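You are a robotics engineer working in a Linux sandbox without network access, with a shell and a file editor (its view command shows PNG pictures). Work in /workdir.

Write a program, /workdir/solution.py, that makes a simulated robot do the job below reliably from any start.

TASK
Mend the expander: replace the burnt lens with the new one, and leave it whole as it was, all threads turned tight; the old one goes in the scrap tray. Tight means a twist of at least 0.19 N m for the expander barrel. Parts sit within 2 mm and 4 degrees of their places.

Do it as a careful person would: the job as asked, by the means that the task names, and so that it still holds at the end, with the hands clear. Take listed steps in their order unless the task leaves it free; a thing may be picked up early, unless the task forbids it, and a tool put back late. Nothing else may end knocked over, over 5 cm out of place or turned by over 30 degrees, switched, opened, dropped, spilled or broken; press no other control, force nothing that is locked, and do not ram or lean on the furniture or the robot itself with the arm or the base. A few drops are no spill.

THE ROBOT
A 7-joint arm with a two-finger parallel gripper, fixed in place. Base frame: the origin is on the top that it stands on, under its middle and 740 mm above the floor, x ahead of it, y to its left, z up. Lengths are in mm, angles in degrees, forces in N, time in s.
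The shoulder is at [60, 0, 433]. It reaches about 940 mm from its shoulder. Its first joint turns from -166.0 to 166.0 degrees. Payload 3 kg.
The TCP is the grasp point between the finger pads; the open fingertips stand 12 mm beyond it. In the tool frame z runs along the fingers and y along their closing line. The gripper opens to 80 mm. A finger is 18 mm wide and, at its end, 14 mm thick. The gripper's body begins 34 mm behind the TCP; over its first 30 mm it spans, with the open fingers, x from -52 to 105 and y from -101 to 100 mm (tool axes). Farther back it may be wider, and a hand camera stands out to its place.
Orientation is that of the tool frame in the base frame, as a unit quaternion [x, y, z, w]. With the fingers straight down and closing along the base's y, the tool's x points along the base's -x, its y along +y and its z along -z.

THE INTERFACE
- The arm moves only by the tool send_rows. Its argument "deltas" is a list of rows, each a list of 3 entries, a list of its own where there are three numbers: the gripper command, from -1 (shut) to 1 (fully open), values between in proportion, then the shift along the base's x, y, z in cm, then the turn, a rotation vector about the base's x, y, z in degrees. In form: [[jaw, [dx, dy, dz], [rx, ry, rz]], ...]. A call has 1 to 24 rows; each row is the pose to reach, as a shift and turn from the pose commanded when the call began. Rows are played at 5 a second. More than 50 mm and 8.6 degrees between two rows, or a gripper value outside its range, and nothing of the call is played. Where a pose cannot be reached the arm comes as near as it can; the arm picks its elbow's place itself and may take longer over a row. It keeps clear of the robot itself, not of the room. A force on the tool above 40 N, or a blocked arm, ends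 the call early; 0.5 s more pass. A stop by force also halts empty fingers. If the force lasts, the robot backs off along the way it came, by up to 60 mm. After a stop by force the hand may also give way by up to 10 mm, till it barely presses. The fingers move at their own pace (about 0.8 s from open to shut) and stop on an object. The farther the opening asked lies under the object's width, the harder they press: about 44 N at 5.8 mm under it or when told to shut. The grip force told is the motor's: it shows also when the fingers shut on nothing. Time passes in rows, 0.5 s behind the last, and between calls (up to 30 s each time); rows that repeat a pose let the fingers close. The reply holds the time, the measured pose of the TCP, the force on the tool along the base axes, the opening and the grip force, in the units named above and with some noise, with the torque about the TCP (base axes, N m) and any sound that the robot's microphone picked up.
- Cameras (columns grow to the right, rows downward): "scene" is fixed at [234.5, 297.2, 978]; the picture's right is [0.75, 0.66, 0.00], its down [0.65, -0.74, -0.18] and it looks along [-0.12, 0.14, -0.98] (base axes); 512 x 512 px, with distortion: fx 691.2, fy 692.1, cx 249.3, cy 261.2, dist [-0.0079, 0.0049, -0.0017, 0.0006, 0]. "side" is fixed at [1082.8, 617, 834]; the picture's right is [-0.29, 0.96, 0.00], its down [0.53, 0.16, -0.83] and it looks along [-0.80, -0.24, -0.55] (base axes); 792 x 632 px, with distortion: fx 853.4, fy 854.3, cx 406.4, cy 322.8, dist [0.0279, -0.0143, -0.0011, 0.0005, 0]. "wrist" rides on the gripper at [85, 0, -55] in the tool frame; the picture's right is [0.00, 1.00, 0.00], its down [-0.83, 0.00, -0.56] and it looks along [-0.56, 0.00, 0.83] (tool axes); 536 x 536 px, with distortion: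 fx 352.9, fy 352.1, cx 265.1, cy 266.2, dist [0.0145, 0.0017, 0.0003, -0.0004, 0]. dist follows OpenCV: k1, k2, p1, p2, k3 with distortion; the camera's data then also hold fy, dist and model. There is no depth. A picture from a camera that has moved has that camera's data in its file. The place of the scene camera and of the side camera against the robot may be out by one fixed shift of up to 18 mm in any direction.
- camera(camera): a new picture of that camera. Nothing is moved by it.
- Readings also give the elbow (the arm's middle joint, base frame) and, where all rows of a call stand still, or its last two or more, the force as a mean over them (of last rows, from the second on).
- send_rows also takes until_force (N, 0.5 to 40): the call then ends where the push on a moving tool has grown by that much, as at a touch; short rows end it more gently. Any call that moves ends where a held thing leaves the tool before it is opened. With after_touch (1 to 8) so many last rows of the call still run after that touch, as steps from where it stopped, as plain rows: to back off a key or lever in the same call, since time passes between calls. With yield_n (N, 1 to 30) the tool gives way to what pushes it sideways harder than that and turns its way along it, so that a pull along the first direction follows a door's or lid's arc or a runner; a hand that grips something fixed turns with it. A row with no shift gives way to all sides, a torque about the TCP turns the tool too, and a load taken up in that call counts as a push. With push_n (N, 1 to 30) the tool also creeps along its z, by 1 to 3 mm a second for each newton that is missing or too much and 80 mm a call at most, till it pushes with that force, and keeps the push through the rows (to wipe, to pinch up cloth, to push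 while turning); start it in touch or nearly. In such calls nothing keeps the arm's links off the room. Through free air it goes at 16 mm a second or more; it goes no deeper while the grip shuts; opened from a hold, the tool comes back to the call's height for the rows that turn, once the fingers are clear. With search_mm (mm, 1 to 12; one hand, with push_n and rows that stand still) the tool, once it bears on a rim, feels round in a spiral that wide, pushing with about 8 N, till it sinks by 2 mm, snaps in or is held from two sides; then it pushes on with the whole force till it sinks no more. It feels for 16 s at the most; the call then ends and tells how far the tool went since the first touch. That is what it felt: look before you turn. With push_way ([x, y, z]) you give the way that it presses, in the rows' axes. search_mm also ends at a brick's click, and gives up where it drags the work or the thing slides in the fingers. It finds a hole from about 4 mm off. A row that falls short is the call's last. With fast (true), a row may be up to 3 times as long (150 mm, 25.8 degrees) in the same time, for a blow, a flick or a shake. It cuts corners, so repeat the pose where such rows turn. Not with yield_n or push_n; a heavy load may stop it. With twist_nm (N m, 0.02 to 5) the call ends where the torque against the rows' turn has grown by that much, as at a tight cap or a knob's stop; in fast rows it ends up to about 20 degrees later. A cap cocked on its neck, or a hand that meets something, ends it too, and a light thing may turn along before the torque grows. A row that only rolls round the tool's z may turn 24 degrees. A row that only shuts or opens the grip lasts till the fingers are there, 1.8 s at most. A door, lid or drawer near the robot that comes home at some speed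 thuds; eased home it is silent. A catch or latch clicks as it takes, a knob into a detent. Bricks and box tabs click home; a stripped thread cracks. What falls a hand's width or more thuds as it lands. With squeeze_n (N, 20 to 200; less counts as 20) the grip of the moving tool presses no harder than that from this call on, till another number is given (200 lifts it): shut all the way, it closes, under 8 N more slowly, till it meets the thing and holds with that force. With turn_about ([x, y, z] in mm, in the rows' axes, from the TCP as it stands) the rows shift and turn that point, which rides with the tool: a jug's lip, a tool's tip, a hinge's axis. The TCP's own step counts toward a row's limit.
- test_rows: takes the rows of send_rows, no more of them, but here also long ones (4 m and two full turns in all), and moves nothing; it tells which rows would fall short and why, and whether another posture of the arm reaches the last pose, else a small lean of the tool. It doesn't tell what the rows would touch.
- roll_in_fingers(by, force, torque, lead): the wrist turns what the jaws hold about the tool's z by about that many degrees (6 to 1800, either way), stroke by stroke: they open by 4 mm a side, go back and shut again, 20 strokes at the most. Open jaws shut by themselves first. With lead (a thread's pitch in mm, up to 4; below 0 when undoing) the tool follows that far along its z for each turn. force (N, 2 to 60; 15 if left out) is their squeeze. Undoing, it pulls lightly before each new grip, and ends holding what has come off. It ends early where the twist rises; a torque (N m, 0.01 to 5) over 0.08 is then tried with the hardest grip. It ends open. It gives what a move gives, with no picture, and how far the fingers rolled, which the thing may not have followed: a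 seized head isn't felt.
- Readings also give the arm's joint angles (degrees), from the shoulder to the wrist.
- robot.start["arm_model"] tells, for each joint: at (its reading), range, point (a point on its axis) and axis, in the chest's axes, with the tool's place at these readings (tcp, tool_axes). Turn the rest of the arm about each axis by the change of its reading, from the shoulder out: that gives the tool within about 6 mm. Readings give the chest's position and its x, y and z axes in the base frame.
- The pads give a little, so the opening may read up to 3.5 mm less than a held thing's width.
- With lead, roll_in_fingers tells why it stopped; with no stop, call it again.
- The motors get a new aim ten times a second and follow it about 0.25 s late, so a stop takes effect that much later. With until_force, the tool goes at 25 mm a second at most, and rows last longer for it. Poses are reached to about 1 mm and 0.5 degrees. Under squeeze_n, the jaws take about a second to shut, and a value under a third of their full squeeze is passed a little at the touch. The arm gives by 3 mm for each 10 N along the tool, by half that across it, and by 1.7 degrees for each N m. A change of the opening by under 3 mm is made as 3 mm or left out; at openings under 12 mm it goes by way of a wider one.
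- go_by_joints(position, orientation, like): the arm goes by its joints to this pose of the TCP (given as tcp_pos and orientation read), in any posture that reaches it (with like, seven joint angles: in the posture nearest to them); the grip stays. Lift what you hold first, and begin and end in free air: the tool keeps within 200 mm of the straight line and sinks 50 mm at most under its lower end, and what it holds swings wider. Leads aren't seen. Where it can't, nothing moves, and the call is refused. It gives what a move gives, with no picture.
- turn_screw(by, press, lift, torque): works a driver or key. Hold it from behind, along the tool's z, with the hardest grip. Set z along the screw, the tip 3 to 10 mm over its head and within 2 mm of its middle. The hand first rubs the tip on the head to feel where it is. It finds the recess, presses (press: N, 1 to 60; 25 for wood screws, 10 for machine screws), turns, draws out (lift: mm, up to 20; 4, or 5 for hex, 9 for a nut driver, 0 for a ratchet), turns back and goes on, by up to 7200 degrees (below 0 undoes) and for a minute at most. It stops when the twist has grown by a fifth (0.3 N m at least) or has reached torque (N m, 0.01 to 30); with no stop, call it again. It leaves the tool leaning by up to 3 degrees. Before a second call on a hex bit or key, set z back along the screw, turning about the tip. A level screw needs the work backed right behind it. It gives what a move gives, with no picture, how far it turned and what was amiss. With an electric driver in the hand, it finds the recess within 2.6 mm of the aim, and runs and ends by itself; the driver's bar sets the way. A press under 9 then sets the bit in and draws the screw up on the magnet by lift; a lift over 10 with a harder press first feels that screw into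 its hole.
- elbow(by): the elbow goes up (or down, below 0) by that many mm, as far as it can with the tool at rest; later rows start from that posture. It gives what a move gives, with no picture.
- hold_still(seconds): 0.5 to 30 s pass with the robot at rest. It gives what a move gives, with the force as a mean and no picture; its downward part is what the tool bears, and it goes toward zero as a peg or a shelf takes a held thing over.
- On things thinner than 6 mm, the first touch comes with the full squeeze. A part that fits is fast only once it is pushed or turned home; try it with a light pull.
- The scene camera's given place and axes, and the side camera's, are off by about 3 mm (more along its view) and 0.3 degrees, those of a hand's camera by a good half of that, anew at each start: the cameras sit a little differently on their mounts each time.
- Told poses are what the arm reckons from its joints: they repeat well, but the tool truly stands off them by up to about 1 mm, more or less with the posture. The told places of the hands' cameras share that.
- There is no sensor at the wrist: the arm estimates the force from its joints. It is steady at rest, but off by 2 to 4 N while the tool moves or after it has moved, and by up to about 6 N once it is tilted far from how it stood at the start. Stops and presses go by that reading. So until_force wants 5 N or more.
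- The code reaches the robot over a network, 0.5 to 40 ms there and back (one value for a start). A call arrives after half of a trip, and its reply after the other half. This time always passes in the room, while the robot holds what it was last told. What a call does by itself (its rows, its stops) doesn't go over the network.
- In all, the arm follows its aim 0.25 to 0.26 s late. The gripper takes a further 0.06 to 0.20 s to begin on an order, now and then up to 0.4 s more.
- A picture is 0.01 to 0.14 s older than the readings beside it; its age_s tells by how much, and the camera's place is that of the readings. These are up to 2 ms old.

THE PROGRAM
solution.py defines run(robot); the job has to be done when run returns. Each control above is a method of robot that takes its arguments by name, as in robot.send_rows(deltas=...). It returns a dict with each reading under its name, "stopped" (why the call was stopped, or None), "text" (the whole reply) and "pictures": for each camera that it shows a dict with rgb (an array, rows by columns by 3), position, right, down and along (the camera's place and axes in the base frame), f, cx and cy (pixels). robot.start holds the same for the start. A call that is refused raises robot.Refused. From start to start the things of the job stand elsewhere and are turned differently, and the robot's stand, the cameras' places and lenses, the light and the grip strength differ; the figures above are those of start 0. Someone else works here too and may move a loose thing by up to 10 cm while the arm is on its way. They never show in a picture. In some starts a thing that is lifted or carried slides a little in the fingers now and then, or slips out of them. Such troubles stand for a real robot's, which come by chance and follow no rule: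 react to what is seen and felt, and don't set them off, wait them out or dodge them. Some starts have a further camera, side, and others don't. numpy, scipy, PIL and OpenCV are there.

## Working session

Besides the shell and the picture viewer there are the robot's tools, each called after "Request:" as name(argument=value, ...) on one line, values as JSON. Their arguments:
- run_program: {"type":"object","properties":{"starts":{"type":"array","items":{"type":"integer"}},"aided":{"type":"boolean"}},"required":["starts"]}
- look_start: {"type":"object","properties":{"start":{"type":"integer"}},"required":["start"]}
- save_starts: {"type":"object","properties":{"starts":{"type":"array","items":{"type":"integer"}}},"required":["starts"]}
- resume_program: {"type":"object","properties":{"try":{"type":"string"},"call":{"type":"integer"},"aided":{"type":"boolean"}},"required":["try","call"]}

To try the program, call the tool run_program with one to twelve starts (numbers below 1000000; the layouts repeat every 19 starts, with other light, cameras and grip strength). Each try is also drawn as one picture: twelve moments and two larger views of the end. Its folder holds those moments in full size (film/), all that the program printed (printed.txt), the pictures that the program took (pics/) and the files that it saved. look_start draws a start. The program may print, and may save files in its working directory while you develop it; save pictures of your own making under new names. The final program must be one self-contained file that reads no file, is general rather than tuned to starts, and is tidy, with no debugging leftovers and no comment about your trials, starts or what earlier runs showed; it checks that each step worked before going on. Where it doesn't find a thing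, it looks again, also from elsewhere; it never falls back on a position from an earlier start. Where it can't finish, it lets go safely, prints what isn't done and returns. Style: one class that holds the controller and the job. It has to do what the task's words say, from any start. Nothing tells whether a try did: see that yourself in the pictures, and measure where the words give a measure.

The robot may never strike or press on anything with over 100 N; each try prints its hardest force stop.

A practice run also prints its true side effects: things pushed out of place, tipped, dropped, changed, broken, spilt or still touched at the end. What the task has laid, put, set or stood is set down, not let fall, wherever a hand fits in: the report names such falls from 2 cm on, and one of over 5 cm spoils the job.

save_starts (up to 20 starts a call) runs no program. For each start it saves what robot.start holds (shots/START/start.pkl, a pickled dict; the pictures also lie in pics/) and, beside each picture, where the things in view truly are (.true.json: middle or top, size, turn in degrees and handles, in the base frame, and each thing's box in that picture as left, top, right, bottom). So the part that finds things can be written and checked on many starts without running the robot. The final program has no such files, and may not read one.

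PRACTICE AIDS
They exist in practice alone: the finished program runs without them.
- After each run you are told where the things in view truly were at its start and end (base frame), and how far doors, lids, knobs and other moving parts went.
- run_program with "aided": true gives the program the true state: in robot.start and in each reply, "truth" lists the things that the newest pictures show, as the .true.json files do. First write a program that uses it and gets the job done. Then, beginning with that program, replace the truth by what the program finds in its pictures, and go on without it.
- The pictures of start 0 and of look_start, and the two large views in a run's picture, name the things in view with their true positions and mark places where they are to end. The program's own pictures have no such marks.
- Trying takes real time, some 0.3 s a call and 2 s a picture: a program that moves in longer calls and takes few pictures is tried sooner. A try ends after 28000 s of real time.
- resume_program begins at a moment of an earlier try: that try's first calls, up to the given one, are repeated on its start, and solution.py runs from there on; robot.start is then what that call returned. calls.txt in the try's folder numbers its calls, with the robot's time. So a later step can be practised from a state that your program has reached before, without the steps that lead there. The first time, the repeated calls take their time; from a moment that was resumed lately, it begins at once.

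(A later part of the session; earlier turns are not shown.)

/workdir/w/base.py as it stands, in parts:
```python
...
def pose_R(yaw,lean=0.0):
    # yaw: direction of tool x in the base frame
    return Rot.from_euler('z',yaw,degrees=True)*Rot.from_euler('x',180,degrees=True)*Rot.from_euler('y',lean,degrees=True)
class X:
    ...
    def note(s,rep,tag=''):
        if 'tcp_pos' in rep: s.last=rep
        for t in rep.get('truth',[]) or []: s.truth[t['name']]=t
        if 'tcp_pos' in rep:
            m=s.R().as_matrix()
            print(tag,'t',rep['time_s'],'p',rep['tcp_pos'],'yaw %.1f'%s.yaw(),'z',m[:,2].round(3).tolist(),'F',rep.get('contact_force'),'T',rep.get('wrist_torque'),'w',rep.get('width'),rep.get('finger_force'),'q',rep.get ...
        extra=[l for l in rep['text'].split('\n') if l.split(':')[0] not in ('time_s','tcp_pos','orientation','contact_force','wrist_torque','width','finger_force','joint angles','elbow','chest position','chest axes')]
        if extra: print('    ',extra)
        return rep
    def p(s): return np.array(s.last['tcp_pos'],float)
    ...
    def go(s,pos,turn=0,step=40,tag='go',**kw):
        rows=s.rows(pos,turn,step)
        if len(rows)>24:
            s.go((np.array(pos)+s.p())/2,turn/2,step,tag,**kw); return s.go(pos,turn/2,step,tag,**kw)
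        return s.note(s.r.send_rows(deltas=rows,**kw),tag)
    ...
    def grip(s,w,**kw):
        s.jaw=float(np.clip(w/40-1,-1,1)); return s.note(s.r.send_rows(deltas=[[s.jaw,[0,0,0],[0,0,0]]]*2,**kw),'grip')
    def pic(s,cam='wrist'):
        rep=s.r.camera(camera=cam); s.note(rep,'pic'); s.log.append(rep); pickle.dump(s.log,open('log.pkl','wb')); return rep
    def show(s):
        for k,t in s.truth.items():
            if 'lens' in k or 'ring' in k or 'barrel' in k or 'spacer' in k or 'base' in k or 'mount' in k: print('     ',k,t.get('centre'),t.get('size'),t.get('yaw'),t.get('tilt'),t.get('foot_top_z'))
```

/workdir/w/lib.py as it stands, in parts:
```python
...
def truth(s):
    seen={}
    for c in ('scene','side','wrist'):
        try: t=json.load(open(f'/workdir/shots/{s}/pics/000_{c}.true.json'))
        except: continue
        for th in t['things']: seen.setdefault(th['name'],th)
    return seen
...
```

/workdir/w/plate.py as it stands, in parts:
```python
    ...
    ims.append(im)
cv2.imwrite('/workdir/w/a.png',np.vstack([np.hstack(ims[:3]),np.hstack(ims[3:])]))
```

View /workdir/runs/002_start2/film.png

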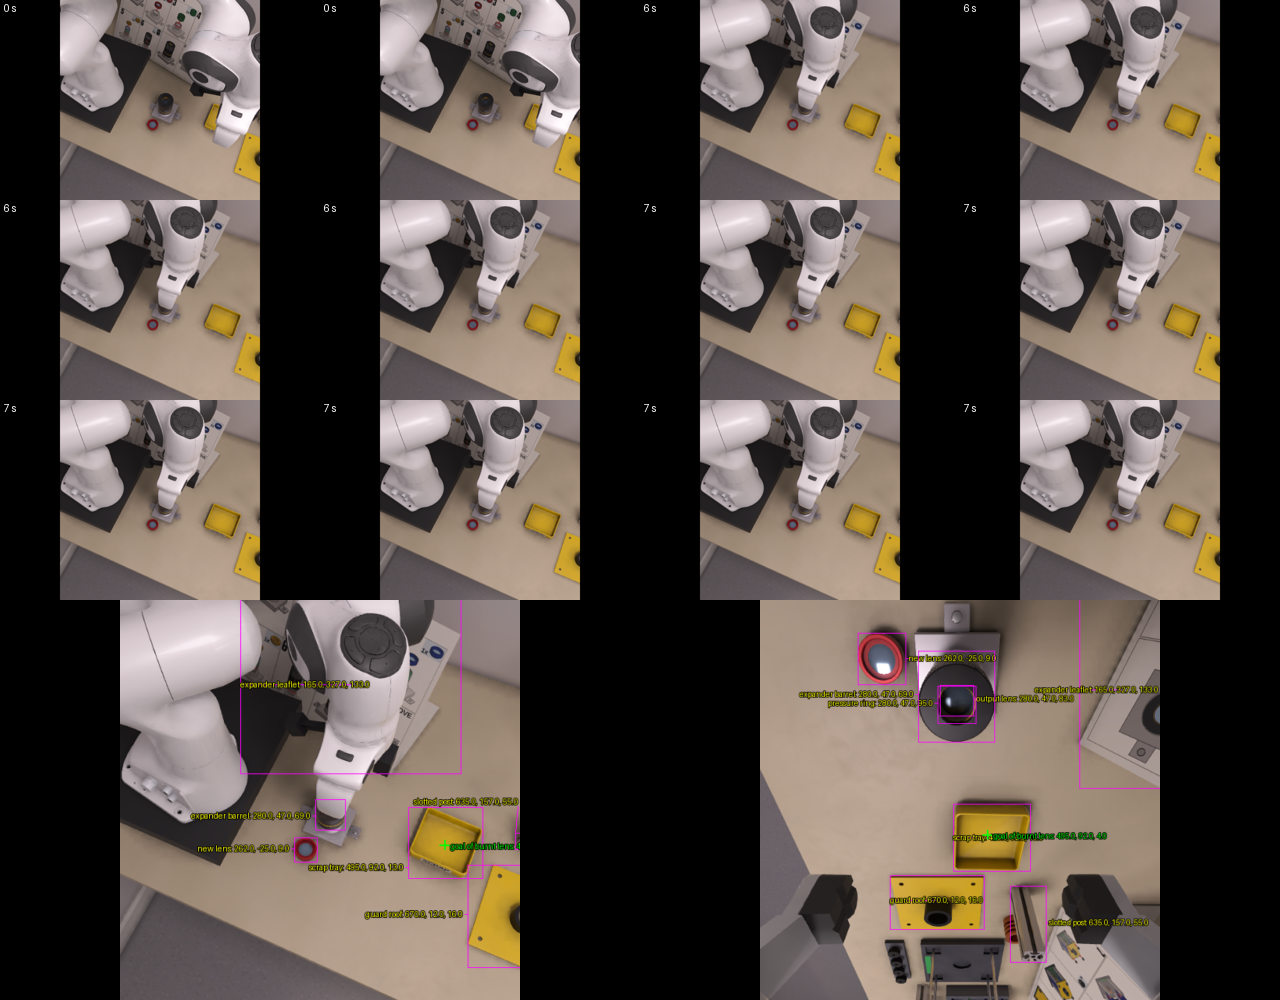

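```bash
cd /workdir/w; cat > kin.py <<'E'
import numpy as np
from scipy.spatial.transform import Rotation as Rot
LO=np.array([-164,-99,-164,6,-164,-33,-209.]);HI=np.array([164,99,164,174,164,179,119.])
S=np.array([60,0,433.])
def rz(a): c,s=np.cos(a),np.sin(a); return np.array([[c,-s,0],[s,c,0],[0,0,1]])
def ry(a): c,s=np.cos(a),np.sin(a); return np.array([[c,0,s],[0,1,0],[-s,0,c]])
def fk(q):
    q=np.radians(q)
    R=rz(q[0])@ry(q[1])@rz(q[2]); E=S+R@[82.5,0,316]
    R=R@ry(q[3]); W=E+R@[-82.5,0,384]
    R=R@rz(q[4])@ry(q[5]-np.pi); F=W+R@[88,0,-107]
    R=R@rz(-q[6]); T=F+R@[0,0,-100]
    return T,R@np.diag([-1,1,-1]),E,W
def ik(p,R,phi):
    """all solutions with wrist centre in direction phi (tool frame) from the tool axis"""
    out=[]
    z=R[:,2]; u=R@[np.cos(phi),np.sin(phi),0]
    W=p-207*z+88*u; d=W-S; L=np.linalg.norm(d)
    a=np.hypot(316,82.5);b=np.hypot(384,82.5)
    c=(a*a+b*b-L*L)/(2*a*b)
    if abs(c)>1: return out
    q4=np.pi-np.arccos(c)+np.arctan2(82.5,316)+np.arctan2(82.5,384)
    v=np.array([82.5,0,316])+ry(q4)@[-82.5,0,384]; v/=L   # in frame 3
    f3=ry(q4)@[0,0,1]; ca=f3@v; dh=d/L
    ax6=np.cross(-z,-u)
    e1=np.cross(dh,ax6); e1/=np.linalg.norm(e1); e2=np.cross(e1,dh)
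    k2=-ca*(dh@ax6)/(e2@ax6); r=1-ca*ca-k2*k2
    if r<0: return out
    for sg in (1,-1):
        f=ca*dh+k2*e2+sg*np.sqrt(r)*e1
        def fr(a,b):
            c=np.cross(a,b);c/=np.linalg.norm(c);return np.stack([a,c,np.cross(a,c)],1)
        R3=fr(dh,f)@fr(v,f3).T
        for s2 in (1,-1):
            q2=s2*np.arccos(R3[2,2]); q1=np.arctan2(s2*R3[1,2],s2*R3[0,2]); q3=np.arctan2(s2*R3[2,1],-s2*R3[2,0])
            R4=R3@ry(q4); a6=R4.T@ax6; q5=np.arctan2(-a6[0],a6[1])
            R5=R4@rz(q5); zz=R5.T@(-z); q6=(np.arctan2(zz[0],zz[2])+np.pi+np.pi/2)%(2*np.pi)-np.pi/2
            R6=R5@ry(q6-np.pi); xx=R6.T@(-R[:,0]); q7=-np.arctan2(xx[1],xx[0])
            if q7>np.radians(135): q7-=2*np.pi
            out.append(np.degrees([q1,q2,q3,q4,q5,q6,q7]))
    return out
def poseR(yaw): return rz(np.radians(yaw))@np.diag([1,-1,-1])
if __name__=='__main__':
    np.set_printoptions(precision=0,suppress=True,linewidth=160)
    print(fk([38.42,-29.49,0.47,154.15,0.3,55.36,38.66]))
    print(fk([-45.7,-98.4,86.8,173.9,87.7,98.7,-39.4]))
    for z in (15,45,90,130,180,230):
        print('z',z)
        for ph in range(0,181,15):
            for q in ik(np.array([285,0,z]),poseR(0),np.radians(180-ph)):
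                m=np.minimum(q-LO,HI-q)[:6].min()
                T,R,E,W=fk(q)
                assert np.linalg.norm(T-[285,0,z])<.1
                if m>0: print('  ',ph,q,'m %.0f'%m,E,W)
E
python3 kin.py
```

```text
(array([346., 230., 391.]), array([[-1.,  0., -0.],
       [ 0.,  1., -0.],
       [ 0., -0., -1.]]), array([ -6., -52., 749.]), array([277., 175., 598.]))
(array([313.,  48., 246.]), array([[-1.,  0., -0.],
       [ 0.,  1., -0.],
       [ 0., -0., -1.]]), array([-100.,  282.,  391.]), array([245., 104., 453.]))
z 15
   45 [-125.   94.   38.  163. -141.   80. -135.] m 5 [ -74. -286.  349.] [223. -62. 222.]
   45 [  55.  -94. -142.  163. -141.   80. -135.] m 5 [ -74. -286.  349.] [223. -62. 222.]
   60 [-106.   78.   43.  161. -133.   64. -120.] m 13 [  27. -325.  438.] [241. -76. 222.]
   60 [  74.  -78. -137.  161. -133.   64. -120.] m 13 [  27. -325.  438.] [241. -76. 222.]
   75 [ -86.   63.   40.  158. -129.   47. -105.] m 16 [ 137. -305.  523.] [262. -85. 222.]
   75 [  94.  -63. -140.  158. -129.   47. -105.] m 16 [ 137. -305.  523.] [262. -85. 222.]
   90 [ -65.   51.   31.  155. -130.   32.  -90.] m 19 [ 221. -245.  576.] [285. -88. 222.]
   90 [ 115.  -51. -149.  155. -130.   32.  -90.] m 15 [ 221. -245.  576.] [285. -88. 222.]
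   105 [ -47.   45.   21.  152. -134.   21.  -75.] m 22 [ 273. -182.  601.] [308. -85. 222.]
   105 [ 133.  -45. -159.  152. -134.   21.  -75.] m 5 [ 273. -182.  601.] [308. -85. 222.]
   120 [ -32.   43.   13.  149. -142.   14.  -60.] m 22 [ 301. -131.  610.] [329. -76. 222.]
   135 [ -22.   42.    8.  147. -150.   10.  -45.] m 14 [317. -90. 613.] [347. -62. 222.]
   150 [ -13.   42.    4.  146. -160.    8.  -30.] m 4 [327. -57. 613.] [361. -44. 222.]
z 45
   0 [   0.   40.   -0.  171.   -0.  -31. -180.] m 2 [326.   0. 623.] [197.  -0. 252.]
   15 [  11.   41.  -13.  171.  -16.  -32. -165.] m 1 [326.  34. 620.] [200. -23. 252.]
   45 [-126.   92.   43.  167. -137.   82. -135.] m 7 [ -81. -286.  362.] [223. -62. 252.]
   45 [  54.  -92. -137.  167. -137.   82. -135.] m 7 [ -81. -286.  362.] [223. -62. 252.]
   60 [-107.   74.   47.  164. -128.   64. -120.] m 10 [  23. -323.  467.] [241. -76. 252.]
   60 [  73.  -74. -133.  164. -128.   64. -120.] m 10 [  23. -323.  467.] [241. -76. 252.]
   75 [ -86.   56.   44.  161. -124.   43. -105.] m 13 [ 136. -290.  563.] [262. -85. 252.]
   75 [  94.  -56. -136.  161. -124.   43. -105.] m 13 [ 136. -290.  563.] [262. -85. 252.]
   90 [ -64.   43.   33.  158. -126.   27.  -90.] m 16 [ 218. -220.  616.] [285. -88. 252.]
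   90 [ 116.  -43. -147.  158. -126.   27.  -90.] m 16 [ 218. -220.  616.] [285. -88. 252.]
   105 [ -44.   38.   20.  155. -131.   17.  -75.] m 19 [ 263. -156.  636.] [308. -85. 252.]
   105 [ 136.  -38. -160.  155. -131.   17.  -75.] m 4 [ 263. -156.  636.] [308. -85. 252.]
   120 [ -30.   36.   11.  153. -140.   10.  -60.] m 21 [ 287. -110.  641.] [329. -76. 252.]
   135 [ -19.   36.    6.  150. -149.    7.  -45.] m 15 [300. -75. 642.] [347. -62. 252.]
   150 [ -12.   36.    3.  149. -159.    5.  -30.] m 5 [307. -47. 641.] [361. -44. 252.]
z 90
   45 [-129.   90.   51.  173. -129.   86. -135.] m 1 [ -90. -285.  379.] [223. -62. 297.]
   45 [  51.  -90. -129.  173. -129.   86. -135.] m 1 [ -90. -285.  379.] [223. -62. 297.]
   45 [  35.   36.  -42.  173.  -51.  -30. -135.] m 1 [283.  88. 655.] [223. -62. 297.]
   45 [-145.  -36.  138.  173.  -51.  -30. -135.] m 1 [283.  88. 655.] [223. -62. 297.]
   60 [-110.   66.   57.  169. -119.   60. -120.] m 5 [  21. -312.  521.] [241. -76. 297.]
   60 [  70.  -66. -123.  169. -119.   60. -120.] m 5 [  21. -312.  521.] [241. -76. 297.]
   75 [ -85.   41.   50.  166. -115.   33. -105.] m 8 [ 143. -241.  637.] [262. -85. 297.]
   75 [  95.  -41. -130.  166. -115.   33. -105.] m 8 [ 143. -241.  637.] [262. -85. 297.]
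   90 [ -56.   28.   30.  163. -118.   16.  -90.] m 11 [ 212. -154.  677.] [285. -88. 297.]
   90 [ 124.  -28. -150.  163. -118.   16.  -90.] m 11 [ 212. -154.  677.] [285. -88. 297.]
   105 [ -34.   25.   13.  159. -127.    7.  -75.] m 15 [ 243. -100.  684.] [308. -85. 297.]
   120 [ -20.   25.    4.  157. -137.    3.  -60.] m 17 [259. -68. 683.] [329. -76. 297.]
   135 [ -12.   26.    0.  154. -147.    0.  -45.] m 17 [267. -45. 681.] [347. -62. 297.]
   150 [  -7.   26.   -1.  152. -158.   -1.  -30.] m 6 [273. -28. 679.] [361. -44. 297.]
z 130
   60 [-111.   52.   68.  173. -106.   50. -120.] m 1 [  33. -278.  602.] [241. -76. 337.]
   60 [  69.  -52. -112.  173. -106.   50. -120.] m 1 [  33. -278.  602.] [241. -76. 337.]
   60 [  43.   24.  -58.  173.  -74.  -21. -120.] m 1 [231.  65. 703.] [241. -76. 337.]
   60 [-137.  -24.  122.  173.  -74.  -21. -120.] m 1 [231.  65. 703.] [241. -76. 337.]
   75 [ -65.   17.   39.  169. -102.   11. -105.] m 5 [ 170. -116.  718.] [262. -85. 337.]
   75 [ 115.  -17. -141.  169. -102.   11. -105.] m 5 [ 170. -116.  718.] [262. -85. 337.]
   90 [ -15.   14.   -6.  166. -111.   -2.  -90.] m 8 [208. -49. 720.] [285. -88. 337.]
   105 [  -3.   16.  -15.  162. -122.   -5.  -75.] m 12 [221. -29. 716.] [308. -85. 337.]
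   120 [   1.   17.  -16.  159. -134.   -6.  -60.] m 15 [228. -20. 712.] [329. -76. 337.]
   135 [   2.   18.  -13.  157. -146.   -7.  -45.] m 17 [233. -14. 710.] [347. -62. 337.]
   150 [   1.   18.   -9.  155. -157.   -8.  -30.] m 7 [236.  -9. 708.] [361. -44. 337.]
z 180
   105 [  65.   21.  -80.  165. -118.  -24.  -75.] m 9 [188.  80. 723.] [308. -85. 387.]
   105 [-115.  -21.  100.  165. -118.  -24.  -75.] m 9 [188.  80. 723.] [308. -85. 387.]
   120 [  57.   15.  -71.  162. -132.  -20.  -60.] m 12 [186.  49. 730.] [329. -76. 387.]
   120 [-123.  -15.  109.  162. -132.  -20.  -60.] m 12 [186.  49. 730.] [329. -76. 387.]
   135 [  46.   12.  -58.  159. -144.  -18.  -45.] m 15 [186.  31. 733.] [347. -62. 387.]
   135 [-134.  -12.  122.  159. -144.  -18.  -45.] m 15 [186.  31. 733.] [347. -62. 387.]
   150 [  33.   10.  -41.  157. -156.  -17.  -30.] m 8 [187.  19. 733.] [361. -44. 387.]
   150 [-147.  -10.  139.  157. -156.  -17.  -30.] m 8 [187.  19. 733.] [361. -44. 387.]
z 230
   135 [  91.   17. -102.  160. -144.  -29.  -45.] m 4 [140.  76. 740.] [347. -62. 437.]
   135 [ -89.  -17.   78.  160. -144.  -29.  -45.] m 4 [140.  76. 740.] [347. -62. 437.]
   150 [  94.   11. -102.  158. -156.  -27.  -30.] m 6 [137.  47. 747.] [361. -44. 437.]
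   150 [ -86.  -11.   78.  158. -156.  -27.  -30.] m 6 [137.  47. 747.] [361. -44. 437.]
```

```bash
cd /workdir/w; cat > k2.py <<'E'
from kin import *
np.set_printoptions(precision=0,suppress=True,linewidth=200)
for name,phs in (('flipped',range(90,166,5)),('normal',range(0,61,5))):
  print(name)
  print('     '+''.join('%9d'%r for r in range(200,601,40)))
  for z in (15,45,90,130,160,190,220,250,300):
    row=[]
    for r in range(200,601,40):
        best=(-99,0)
        for ph in phs:
            for q in ik(np.array([60+r,0,z]),poseR(0),np.radians(180-ph)):
                m=np.minimum(q-LO,HI-q)[1:6].min()
                if q[1]>0 and fk(q)[2][2]>550 and m>best[0]: best=(m,ph)
        row.append('%4d@%3d '%best)
    print('%4d '%z+''.join(row))
E
python3 k2.py
```

```text
flipped
           200      240      280      320      360      400      440      480      520      560      600
  15   20@115   25@115   31@115   35@100   25@ 90   15@145  -99@  0  -99@  0  -99@  0  -99@  0  -99@  0 
  45   18@125   23@120   30@120   31@ 95   18@140   13@150    7@155  -99@  0  -99@  0  -99@  0  -99@  0 
  90   15@130   21@130   26@120   19@135   14@145    9@150    5@160    0@165  -99@  0  -99@  0  -99@  0 
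 130   12@135   19@135   19@135   14@145   10@150    5@155    1@160   -3@165   -8@165  -99@  0  -99@  0 
 160   12@140   18@135   14@140   10@150    7@155    3@160    0@165   -5@165  -11@165  -17@165  -99@  0 
 190   11@140   12@140    9@150    6@155    3@155    0@160   -3@165   -8@165  -13@165  -20@165  -99@  0 
 220    9@145    7@150    5@155    2@155    0@160   -3@165   -7@165  -11@165  -16@165  -22@165  -99@  0 
 250    3@150    2@155    1@160   -1@160   -3@165   -6@165  -10@165  -14@165  -19@165  -25@165  -99@  0 
 300   -5@165   -5@165   -6@165   -8@165  -10@165  -13@165  -16@165  -20@165  -24@165  -30@165  -39@165 
normal
           200      240      280      320      360      400      440      480      520      560      600
  15   -7@  0    0@  0    8@  0   14@  0   20@  0   35@ 60   43@ 55   47@ 45   48@ 35   48@ 15   45@  0 
  45   -3@  0    4@ 10   10@ 25   17@ 35   27@ 60   35@ 60   41@ 55   47@ 50   51@ 35   52@ 20   49@  0 
  90   -2@ 40    4@ 50   12@ 60   18@ 60   25@ 60   30@ 55   37@ 55   44@ 50   49@ 40   54@ 25   56@  0 
 130   -2@ 60    3@ 60    9@ 60   14@ 55   21@ 55   28@ 55   34@ 50   40@ 45   47@ 40   53@ 30   59@ 10 
 160   -5@ 55    0@ 55    6@ 55   13@ 55   18@ 50   25@ 50   33@ 50   39@ 45   46@ 40   53@ 35   59@ 20 
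 190  -10@ 45   -2@ 50    4@ 50   10@ 50   17@ 50   24@ 50   32@ 50   38@ 45   45@ 40   52@ 35   60@ 25 
 220  -12@ 40   -4@ 45    3@ 50   10@ 50   17@ 50   24@ 50   30@ 45   38@ 45   45@ 40   52@ 35   59@ 25 
 250  -12@ 35   -5@ 40    2@ 45   10@ 50   17@ 50   24@ 50   30@ 45   38@ 45   45@ 40   52@ 35   59@ 25 
 300  -10@ 30   -2@ 40    4@ 45   11@ 45   17@ 45   24@ 45   32@ 45   38@ 40   45@ 35   52@ 30   60@ 25 
```

```bash
cd /workdir; sed -n '1,/^if __name__/p' w/kin.py | head -n -1 > w/kin0.py; cat >> w/base.py <<'E'
def best_q(pos,yaw,phs):
    best=(-99,None)
    rad=np.degrees(np.arctan2(pos[1],pos[0]-60))
    for ph in phs:
        for q in ik(np.array(pos,float),poseR(yaw),-np.radians(rad-180+ph-yaw)):
            m=np.minimum(q-LO,HI-q).min()
            if q[1]>0 and fk(q)[2][2]>550 and m>best[0]: best=(m,q)
    return best
def joints(x,pos,yaw,phs):
    m,q=best_q(pos,yaw,phs); print('plan',m,q)
    return x.note(x.r.go_by_joints(position=[float(v) for v in pos],orientation=list(pose_R(yaw).as_quat()),like=list(q)),'gbj')
E
cat w/kin0.py w/base.py > solution.py; cat >> solution.py <<'E'
def run(robot):
    x=X(robot); x.show()
    c=np.array(x.truth['expander barrel']['centre'])
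    joints(x,[c[0],c[1],210],0,range(90,166,5)); x.pic()
    x.go([c[0],c[1],170]); x.pic()
    x.go([c[0],c[1],130]); x.pic();x.pic('side');x.pic('scene')
    x.go([c[0],c[1],90]); x.go([c[0],c[1],90]); x.pic()
    x.note(robot.roll_in_fingers(by=-360,force=20,torque=1.0,lead=-1.5),'roll'); x.pic(); x.show()
E
```

```text
(no output)
```

Request:
run_program(starts=[2], aided=true)

```text
start 2: the program ran to its end; ended at 45 s after 13 calls; force stops 0; side effects: none; picture: runs/003_start2/film.png
truly, at the start (base frame, mm): new lens middle [262.0, -25.0, 9.0], turned 94.0 degrees; output lens middle [280.0, 47.0, 83.0], turned 0.0 degrees; pressure ring middle [280.0, 47.0, 95.0], turned 0.0 degrees; expander barrel middle [280.0, 47.0, 69.0], turned 0.0 degrees; exp scrap top [495.0, 92.0, 4.0], turned -2.0 degrees; scrap tray middle [495.0, 92.0, 13.0], turned -2.0 degrees; slotted post middle [635.0, 157.0, 55.0], turned -2.0 degrees; guard roof middle [670.0, 12.0, 16.0], turned 0.0 degrees; beam dump middle [725.0, 157.0, 18.0], turned 0.0 degrees
truly, at the end (base frame, mm): new lens middle [262.0, -25.0, 9.0], turned 94.0 degrees; output lens middle [280.0, 47.0, 83.0], turned 0.0 degrees; pressure ring middle [280.0, 47.0, 95.0], turned 0.0 degrees; expander barrel middle [280.0, 47.0, 70.0], turned 0.0 degrees; exp scrap top [495.0, 92.0, 4.0], turned -2.0 degrees; scrap tray middle [495.0, 92.0, 13.0], turned -2.0 degrees; expander leaflet middle [165.0, 327.0, 133.0], turned -12.0 degrees; slotted post middle [635.0, 157.0, 55.0], turned -2.0 degrees; guard roof middle [670.0, 12.0, 16.0], turned 0.0 degrees
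start t 0.0 p [473.0, -19.8, 330.4] yaw 179.9 z [-0.002, 0.0, -1.0] F [0.0, 0.0, 0.0] T [0.0, 0.0, 0.0] w 80.0 0.0 q [-2.0, -14.3, -0.8, 150.9, -0.3, 43.5, -2.4] stop None ['scene', 'wrist', 'side']
      new lens [262.0, -25.0, 9.0] [42.0, 42.0, 18.0] 94.0 0 [0.0, 18.0]
      output lens [280.0, 47.0, 83.0] [42.0, 42.0, 18.0] 0.0 0 [74.0, 92.0]
      pressure ring [280.0, 47.0, 95.0] [42.0, 42.0, 15.0] 0.0 0 [87.0, 102.0]
      expander barrel [280.0, 47.0, 69.0] [54.0, 54.0, 77.0] 0.0 0 [30.0, 108.0]
plan 9.991226958081153 [  86.47   10.58  -83.6   158.22 -152.16  -23.01  -22.94]
gbj t 4.4 p [279.8, 46.9, 209.7] yaw 0.1 z [0.0, 0.0, -1.0] F [0.6, -0.4, -1.4] T [0.12, 0.14, -0.14] w 80.0 0.1 q [86.0, 10.5, -83.2, 158.3, -152.1, -22.9, -23.2] stop None []
     ['taken']
go t 5.3 p [279.5, 46.4, 170.0] yaw 0.1 z [-0.004, -0.002, -1.0] F [0.2, 0.1, -0.8] T [0.01, 0.11, 0.06] w 80.0 0.0 q [59.0, 14.9, -61.3, 161.5, -130.6, -17.2, -49.7] stop None []
     ["joints allow a turn about the tool's z of: [30.0, -200.0]"]
     ['taken']
go t 6.5 p [280.8, 47.9, 130.0] yaw 0.1 z [-0.002, -0.0, -1.0] F [-0.1, 0.0, -1.4] T [0.01, 0.21, 0.0] w 80.0 0.1 q [5.4, 14.7, -12.9, 164.4, -114.1, -3.5, -73.1] stop None []
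     ["joints allow a turn about the tool's z of: [210.0, -200.0]"]
     ['taken']
     ['taken']
     ['taken']
go t 7.7 p [280.2, 46.7, 89.9] yaw 0.0 z [0.0, 0.002, -1.0] F [-2.0, 0.6, -0.5] T [-0.11, -0.1, 0.05] w 80.0 0.0 q [-14.6, 25.3, 8.0, 157.9, -131.6, 4.4, -55.7] stop None []
     ["joints allow a turn about the tool's z of: [220.0, -190.0]"]
go t 8.5 p [280.1, 46.8, 90.2] yaw -0.0 z [-0.002, 0.004, -1.0] F [-2.1, 0.7, -0.5] T [-0.11, -0.12, 0.06] w 80.0 0.0 q [-14.5, 25.2, 8.0, 157.9, -131.5, 4.3, -55.7] stop None []
     ["joints allow a turn about the tool's z of: [220.0, -190.0]"]
     ['taken']
roll t 45.2 p [280.0, 46.9, 91.6] yaw 0.5 z [0.004, 0.002, -1.0] F [-1.6, -0.6, -0.1] T [0.14, -0.09, -0.04] w 69.0 0.2 q [-37.8, 26.6, 25.4, 161.9, -120.8, 12.7, -74.0] stop None []
     ['mean force: [-1.55, -0.55, -0.09]', 'fingers rolled: -360.0', 'strokes: 4']
     ['taken']
      new lens [262.0, -25.0, 9.0] [42.0, 42.0, 18.0] 94.0 0 [0.0, 18.0]
      output lens [280.0, 47.0, 83.0] [42.0, 42.0, 18.0] 0.0 0 [74.0, 92.0]
      pressure ring [280.0, 47.0, 95.0] [42.0, 42.0, 15.0] 0.0 0 [87.0, 102.0]
      expander barrel [280.0, 47.0, 70.0] [54.0, 54.0, 77.0] 0.0 0 [31.0, 109.0]
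```

```bash
cd /workdir; cat > w/sheet.py <<'E'
import sys,glob,cv2,numpy as np,os
d=sys.argv[1]; pat=sys.argv[2] if len(sys.argv)>2 else '*'; sz=int(sys.argv[3]) if len(sys.argv)>3 else 536; cols=int(sys.argv[4]) if len(sys.argv)>4 else 3
lo=int(sys.argv[5]) if len(sys.argv)>5 else 1; hi=int(sys.argv[6]) if len(sys.argv)>6 else 9999
fs=[f for f in sorted(glob.glob(f'/workdir/runs/{d}*/pics/*{pat}.png')) if lo<=int(os.path.basename(f).split('_')[0])<=hi]
ims=[]
for f in fs:
    im=cv2.imread(f); k=sz/max(im.shape[:2]); im=cv2.resize(im,None,fx=k,fy=k,interpolation=cv2.INTER_AREA)
    o=np.zeros((sz,sz,3),np.uint8); o[:im.shape[0],:im.shape[1]]=im[:sz,:sz]
    cv2.putText(o,os.path.basename(f)[:-4],(5,18),0,0.55,(0,255,0),2); ims.append(o)
while len(ims)%cols: ims.append(np.zeros_like(ims[0]))
cv2.imwrite('/workdir/w/a.png',np.vstack([np.hstack(ims[i:i+cols]) for i in range(0,len(ims),cols)]))
print(len(fs))
E
python3 w/sheet.py 003 '' 536 4
```

```text
7
```

View /workdir/w/a.png

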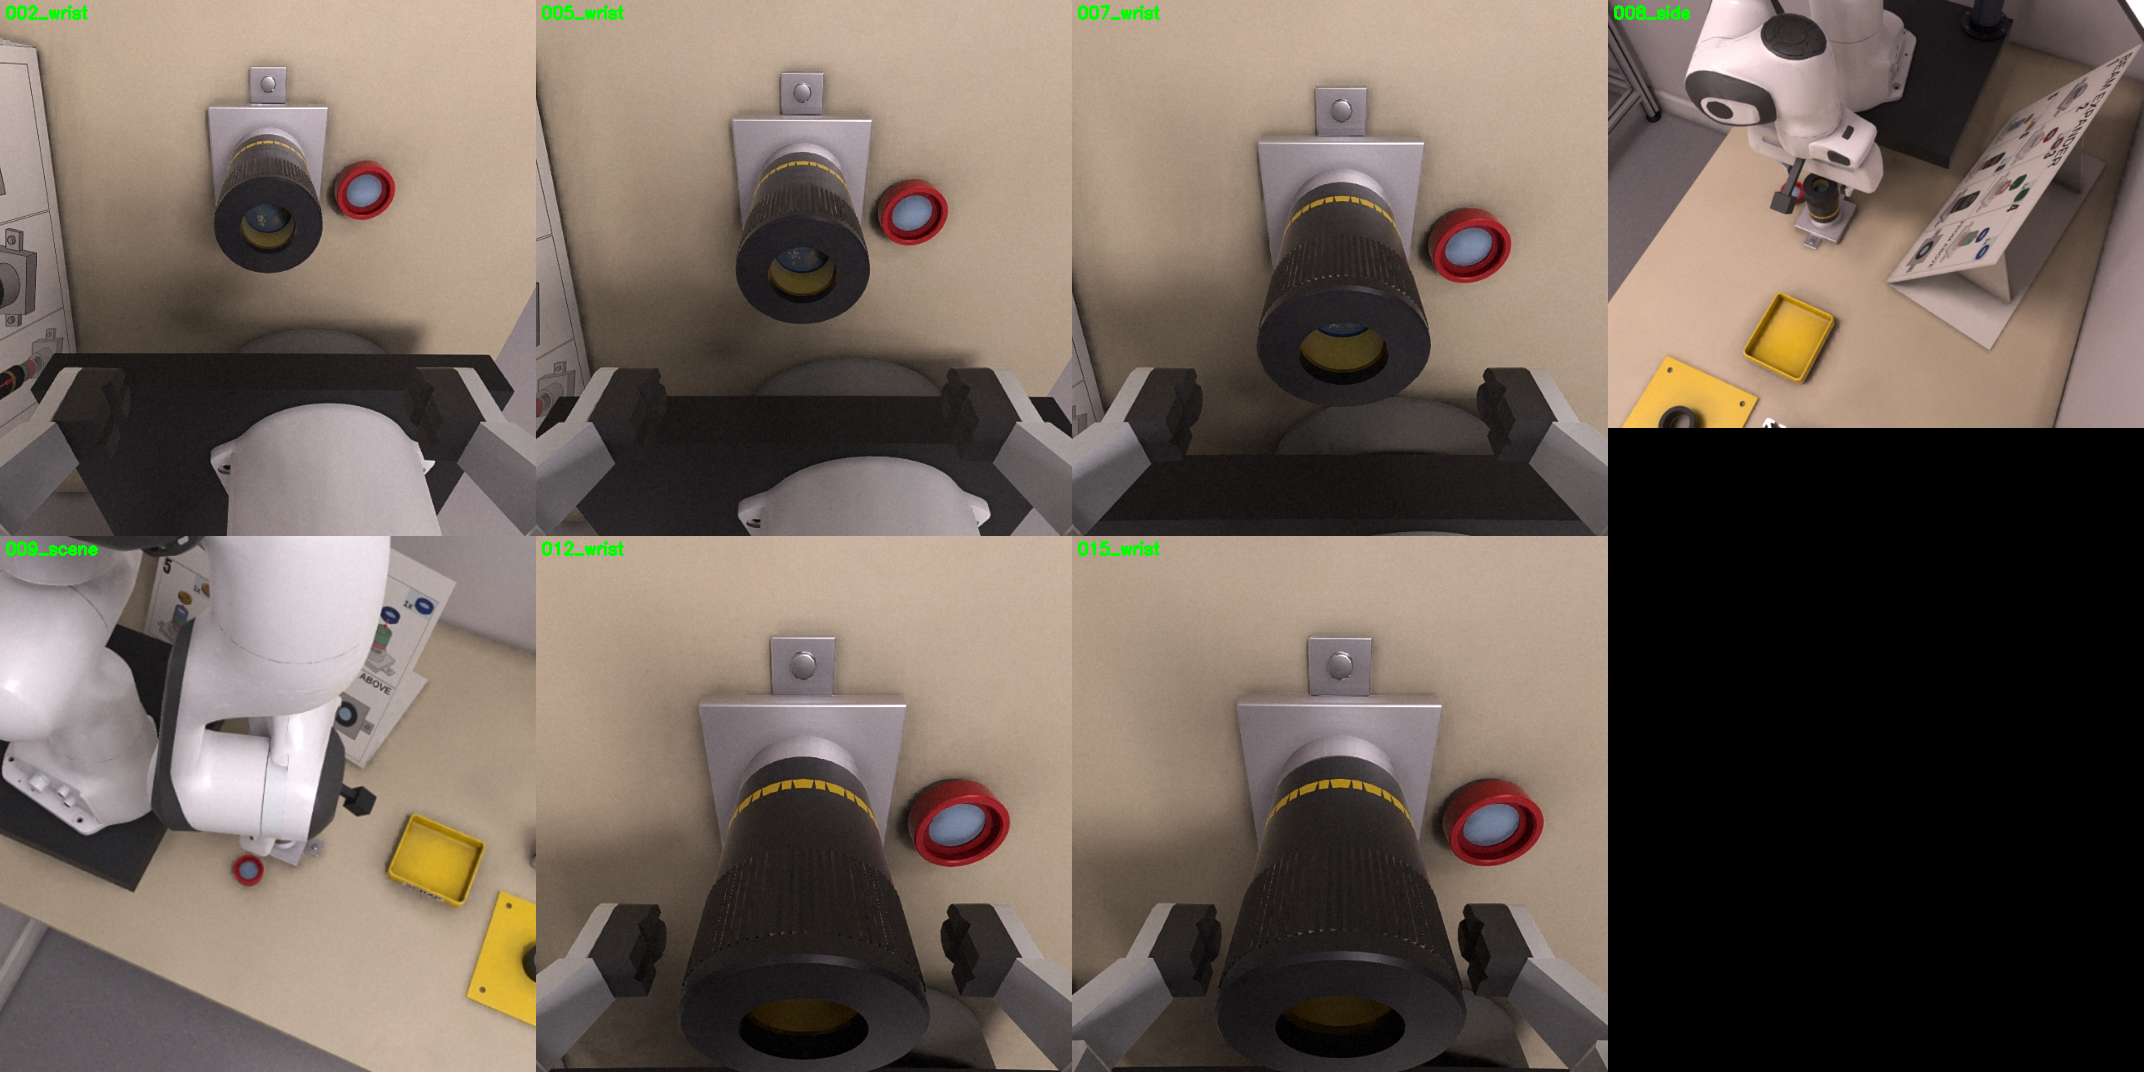

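```bash
cd /workdir; cat w/kin0.py w/base.py > solution.py; cat >> solution.py <<'E'
def run(robot):
    x=X(robot); x.show()
    c=np.array(x.truth['expander barrel']['centre'])
    for i in range(8):
        rep=x.note(robot.roll_in_fingers(by=-360,force=20,torque=1.0,lead=-1.5),'roll'); x.pic(); print(x.truth['expander barrel'])
        if rep['width']<58: break
E
```

```text
(no output)
```

Request:
resume_program(try="003_start2", call=13, aided=true)

```text
start 2: the program ran to its end; ended at 213 s after 10 calls; force stops 0; side effects: none; picture: runs/004_start2/film.png
truly, at the start (base frame, mm): new lens middle [262.0, -25.0, 9.0], turned 94.0 degrees; output lens middle [280.0, 47.0, 83.0], turned 0.0 degrees; pressure ring middle [280.0, 47.0, 95.0], turned 0.0 degrees; expander barrel middle [280.0, 47.0, 69.0], turned 0.0 degrees; exp scrap top [495.0, 92.0, 4.0], turned -2.0 degrees; scrap tray middle [495.0, 92.0, 13.0], turned -2.0 degrees; slotted post middle [635.0, 157.0, 55.0], turned -2.0 degrees; guard roof middle [670.0, 12.0, 16.0], turned 0.0 degrees; beam dump middle [725.0, 157.0, 18.0], turned 0.0 degrees
truly, at the end (base frame, mm): new lens middle [262.0, -25.0, 9.0], turned 94.0 degrees; output lens middle [280.0, 47.0, 83.0], turned 2.0 degrees; pressure ring middle [280.0, 47.0, 95.0], turned 3.0 degrees; expander barrel middle [280.0, 47.0, 73.0], turned 170.0 degrees; exp scrap top [495.0, 92.0, 4.0], turned -2.0 degrees; scrap tray middle [495.0, 92.0, 13.0], turned -2.0 degrees; expander leaflet middle [165.0, 327.0, 133.0], turned -12.0 degrees; slotted post middle [635.0, 157.0, 55.0], turned -2.0 degrees; guard roof middle [670.0, 12.0, 16.0], turned 0.0 degrees
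output lens [280.0, 47.0, 83.0] [42.0, 42.0, 18.0] 0.0 0 [74.0, 92.0]
      pressure ring [280.0, 47.0, 95.0] [42.0, 42.0, 15.0] 0.0 0 [87.0, 102.0]
      expander barrel [280.0, 47.0, 70.0] [54.0, 54.0, 77.0] 0.0 0 [31.0, 109.0]
roll t 81.3 p [279.3, 47.0, 92.5] yaw 0.7 z [0.01, 0.002, -1.0] F [0.0, -1.0, -1.4] T [0.07, 0.06, -0.01] w 69.0 0.0 q [-38.6, 26.5, 26.0, 162.1, -121.4, 13.0, -73.8] stop None []
     ['mean force: [-0.03, -0.89, -1.26]', 'fingers rolled: -360.0', 'strokes: 4']
     ['taken']
{'name': 'expander barrel', 'centre': [280.0, 47.0, 71.0], 'size': [54.0, 54.0, 77.0], 'yaw': -1.0, 'tilt': 0, 'foot_top_z': [32.0, 110.0]}
roll t 117.3 p [279.8, 47.1, 93.6] yaw 1.1 z [0.016, 0.0, -1.0] F [-0.5, -0.2, -1.4] T [0.06, 0.04, 0.04] w 69.0 0.0 q [-39.3, 26.3, 26.7, 162.3, -121.7, 13.2, -74.0] stop None []
     ['mean force: [-0.65, -0.12, -1.37]', 'fingers rolled: -360.0', 'strokes: 4']
     ['taken']
{'name': 'expander barrel', 'centre': [280.0, 47.0, 72.0], 'size': [54.0, 54.0, 77.0], 'yaw': -1.0, 'tilt': 0, 'foot_top_z': [33.0, 111.0]}
roll t 153.5 p [279.6, 47.0, 94.4] yaw 1.9 z [0.026, 0.002, -1.0] F [-0.3, 0.9, -1.0] T [-0.01, 0.05, 0.03] w 68.8 0.1 q [-40.5, 26.2, 27.8, 162.6, -123.1, 13.6, -73.5] stop None []
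     ['mean force: [-0.3, 0.97, -0.89]', 'fingers rolled: -360.0', 'strokes: 4']
     ['taken']
{'name': 'expander barrel', 'centre': [280.0, 47.0, 73.0], 'size': [54.0, 54.0, 77.0], 'yaw': -1.0, 'tilt': 0, 'foot_top_z': [34.0, 112.0]}
roll t 185.8 p [277.7, 46.6, 100.9] yaw 12.1 z [0.035, 0.01, -0.999] F [-0.4, -0.5, -0.5] T [0.16, 0.07, -0.01] w 69.0 0.0 q [-37.3, 23.9, 25.5, 162.9, -125.7, 11.1, -79.8] stop the twist at the wrist rose to the torque asked for []
     ['mean force: [-0.52, -0.8, -0.26]', 'fingers rolled: -224.0', 'strokes: 4', 'stopped: the twist at the wrist rose to the torque asked for']
     ['taken']
{'name': 'expander barrel', 'centre': [280.0, 47.0, 73.0], 'size': [54.0, 54.0, 77.0], 'yaw': 168.0, 'tilt': 0, 'foot_top_z': [34.0, 112.0]}
roll t 212.8 p [311.6, 19.9, 100.1] yaw 110.4 z [0.039, 0.004, -0.999] F [-0.6, 0.1, -0.5] T [-0.03, 0.06, 0.01] w 0.0 35.0 q [-8.7, 23.9, -0.2, 153.2, -140.1, -1.0, -159.1] stop the grip shut on nothing []
     ['mean force: [-0.64, 0.09, -0.5]', 'fingers rolled: -112.0', 'strokes: 2', 'stopped: the grip shut on nothing']
     ['taken']
{'name': 'expander barrel', 'centre': [280.0, 47.0, 73.0], 'size': [54.0, 54.0, 77.0], 'yaw': 170.0, 'tilt': 0, 'foot_top_z': [34.0, 112.0]}
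```

```bash
cd /workdir; python3 w/sheet.py 004 'wrist' 400 5; cat runs/004_start2/calls.txt | tail -12
```

```text
6
12 45.2 s roll_in_fingers
13 45.2 s camera
14 81.3 s roll_in_fingers
15 81.3 s camera
16 117.3 s roll_in_fingers
17 117.3 s camera
18 153.5 s roll_in_fingers
19 153.6 s camera
20 185.8 s roll_in_fingers
21 185.8 s camera
22 212.8 s roll_in_fingers
23 212.8 s camera
```

View /workdir/w/a.png

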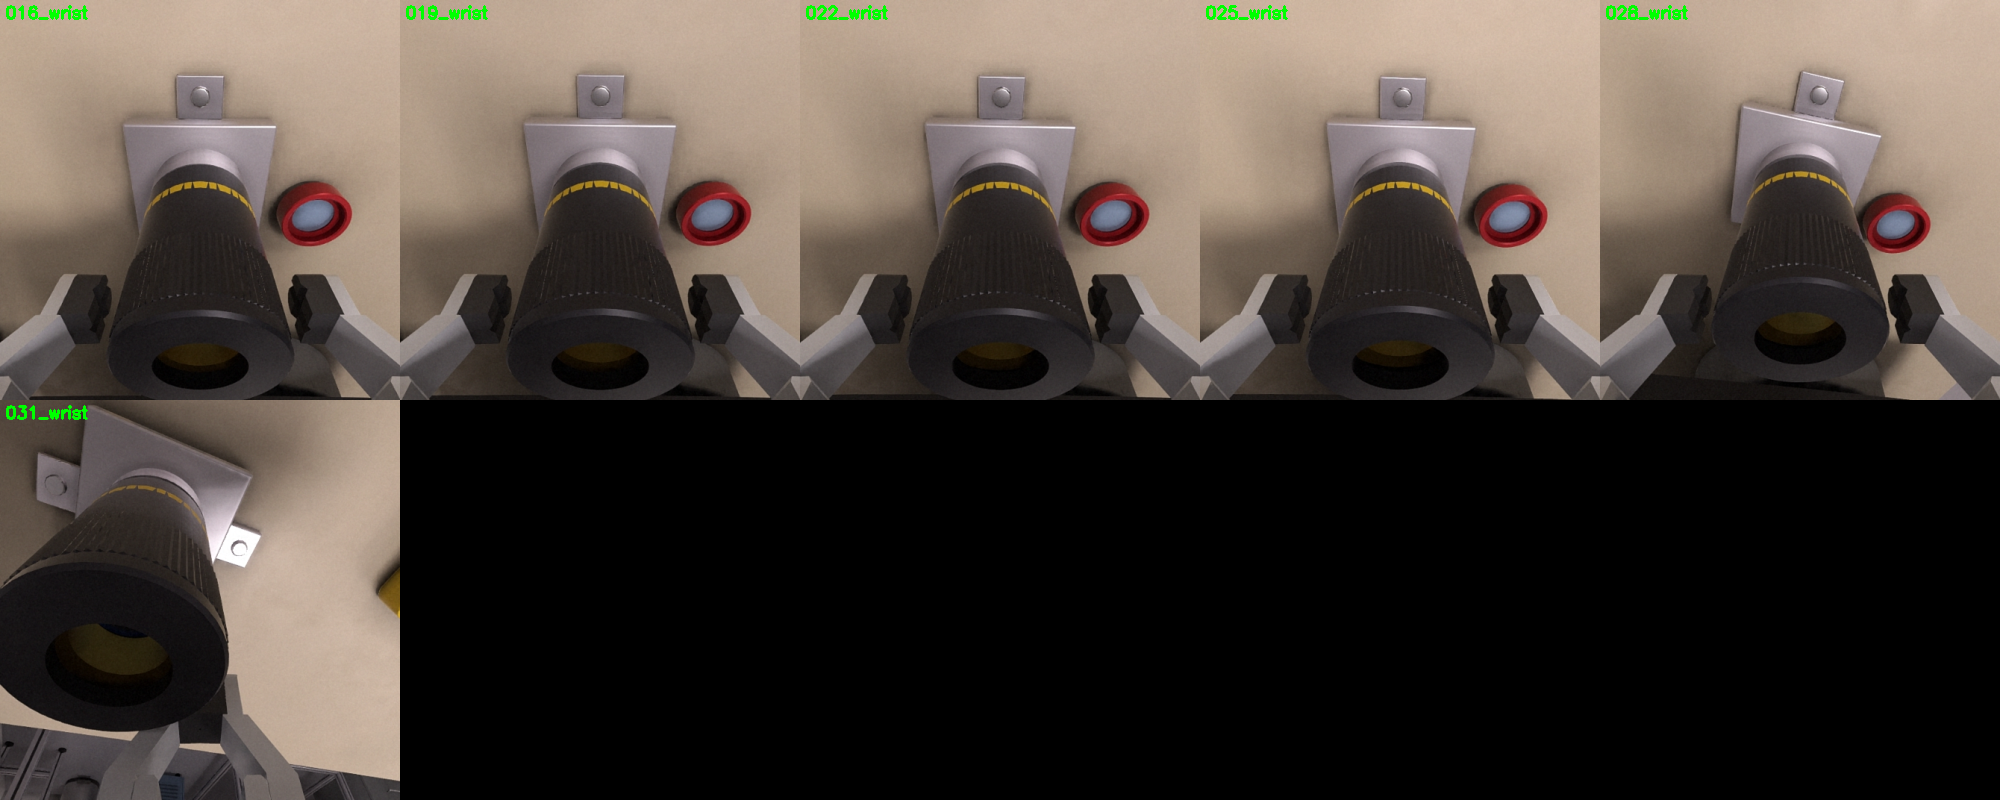

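```bash
cd /workdir; cat >> w/base.py <<'E'
class Y(X):
    """tracks the commanded pose"""
    def __init__(s,robot):
        super().__init__(robot); s.sync()
    def sync(s): s.cp=s.p(); s.cR=s.R()
    def cyaw(s):
        m=s.cR.as_matrix(); return np.degrees(np.arctan2(m[0,1],-m[1,1]))
    def to(s,pos=None,yaw=None,step=30,hold=0,tag='to',**kw):
        pos=s.cp if pos is None else np.array(pos,float)
        R=pose_R(s.cyaw() if yaw is None else yaw)
        d=pos-s.cp; rv=(R*s.cR.inv()).as_rotvec(degrees=True)
        n=max(1,int(np.ceil(max(np.linalg.norm(d)/step,np.linalg.norm(rv)/8.4))))
        if n+hold>24:
            s.to(s.cp+d/2,s.cyaw()+rv[2]/2,step,0,tag,**kw); return s.to(pos,yaw,step,hold,tag,**kw)
        rows=[[s.jaw,list(d*min(k,n)/n/10),list(rv*min(k,n)/n)] for k in range(1,n+1+hold)]
        rep=s.note(s.r.send_rows(deltas=rows,**kw),tag)
        s.cp,s.cR=pos,R
        print('     err',s.p()-s.cp)
        if rep['stopped']: s.sync()
        return rep
    def roll(s,deg,rate=20,tag='roll',**kw):
        n=int(np.ceil(abs(deg)/rate)); ax=-s.cR.as_matrix()[:,2]
        rep=s.note(s.r.send_rows(deltas=[[s.jaw,[0,0,0],list(ax*deg*k/n)] for k in range(1,n+1)],**kw),tag)
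        s.cR=Rot.from_rotvec(ax*deg,degrees=True)*s.cR
        if rep['stopped']: s.sync()
        return rep
    def up(s,dz,**kw): return s.to(s.cp+[0,0,dz],**kw)
E
sed -i "s/'elbow','chest position'/'elbow',\"joints allow a turn about the tool's z of\",'taken','chest position'/" w/base.py
cat w/kin0.py w/base.py > solution.py; cat >> solution.py <<'E'
def run(robot):
    x=Y(robot)
    c=np.array(x.truth['expander barrel']['centre'])
    joints(x,[c[0],c[1],180],0,range(90,166,5)); x.sync(); x.cp=np.array([c[0],c[1],180.]); x.cR=pose_R(0)
    x.to([c[0],c[1],88],0)
    x.grip(66)
    x.roll(-90)
    for i in range(11):
        x.grip(0,squeeze_n=40)
        x.roll(180)
        rep=x.up(3,hold=3,tag='pull')
        if i>=7: x.pic(); print(x.truth['expander barrel'])
        if x.p()[2]>x.cp[2]-1 and abs(rep['contact_force'][2])<5: break
        x.up(-2.5)
        x.grip(66)
        x.roll(-180)
    x.roll(-90); x.pic()
    x.up(20,step=5);x.pic()
    x.up(60,step=10);x.pic();x.show()
E
```

```text
(no output)
```

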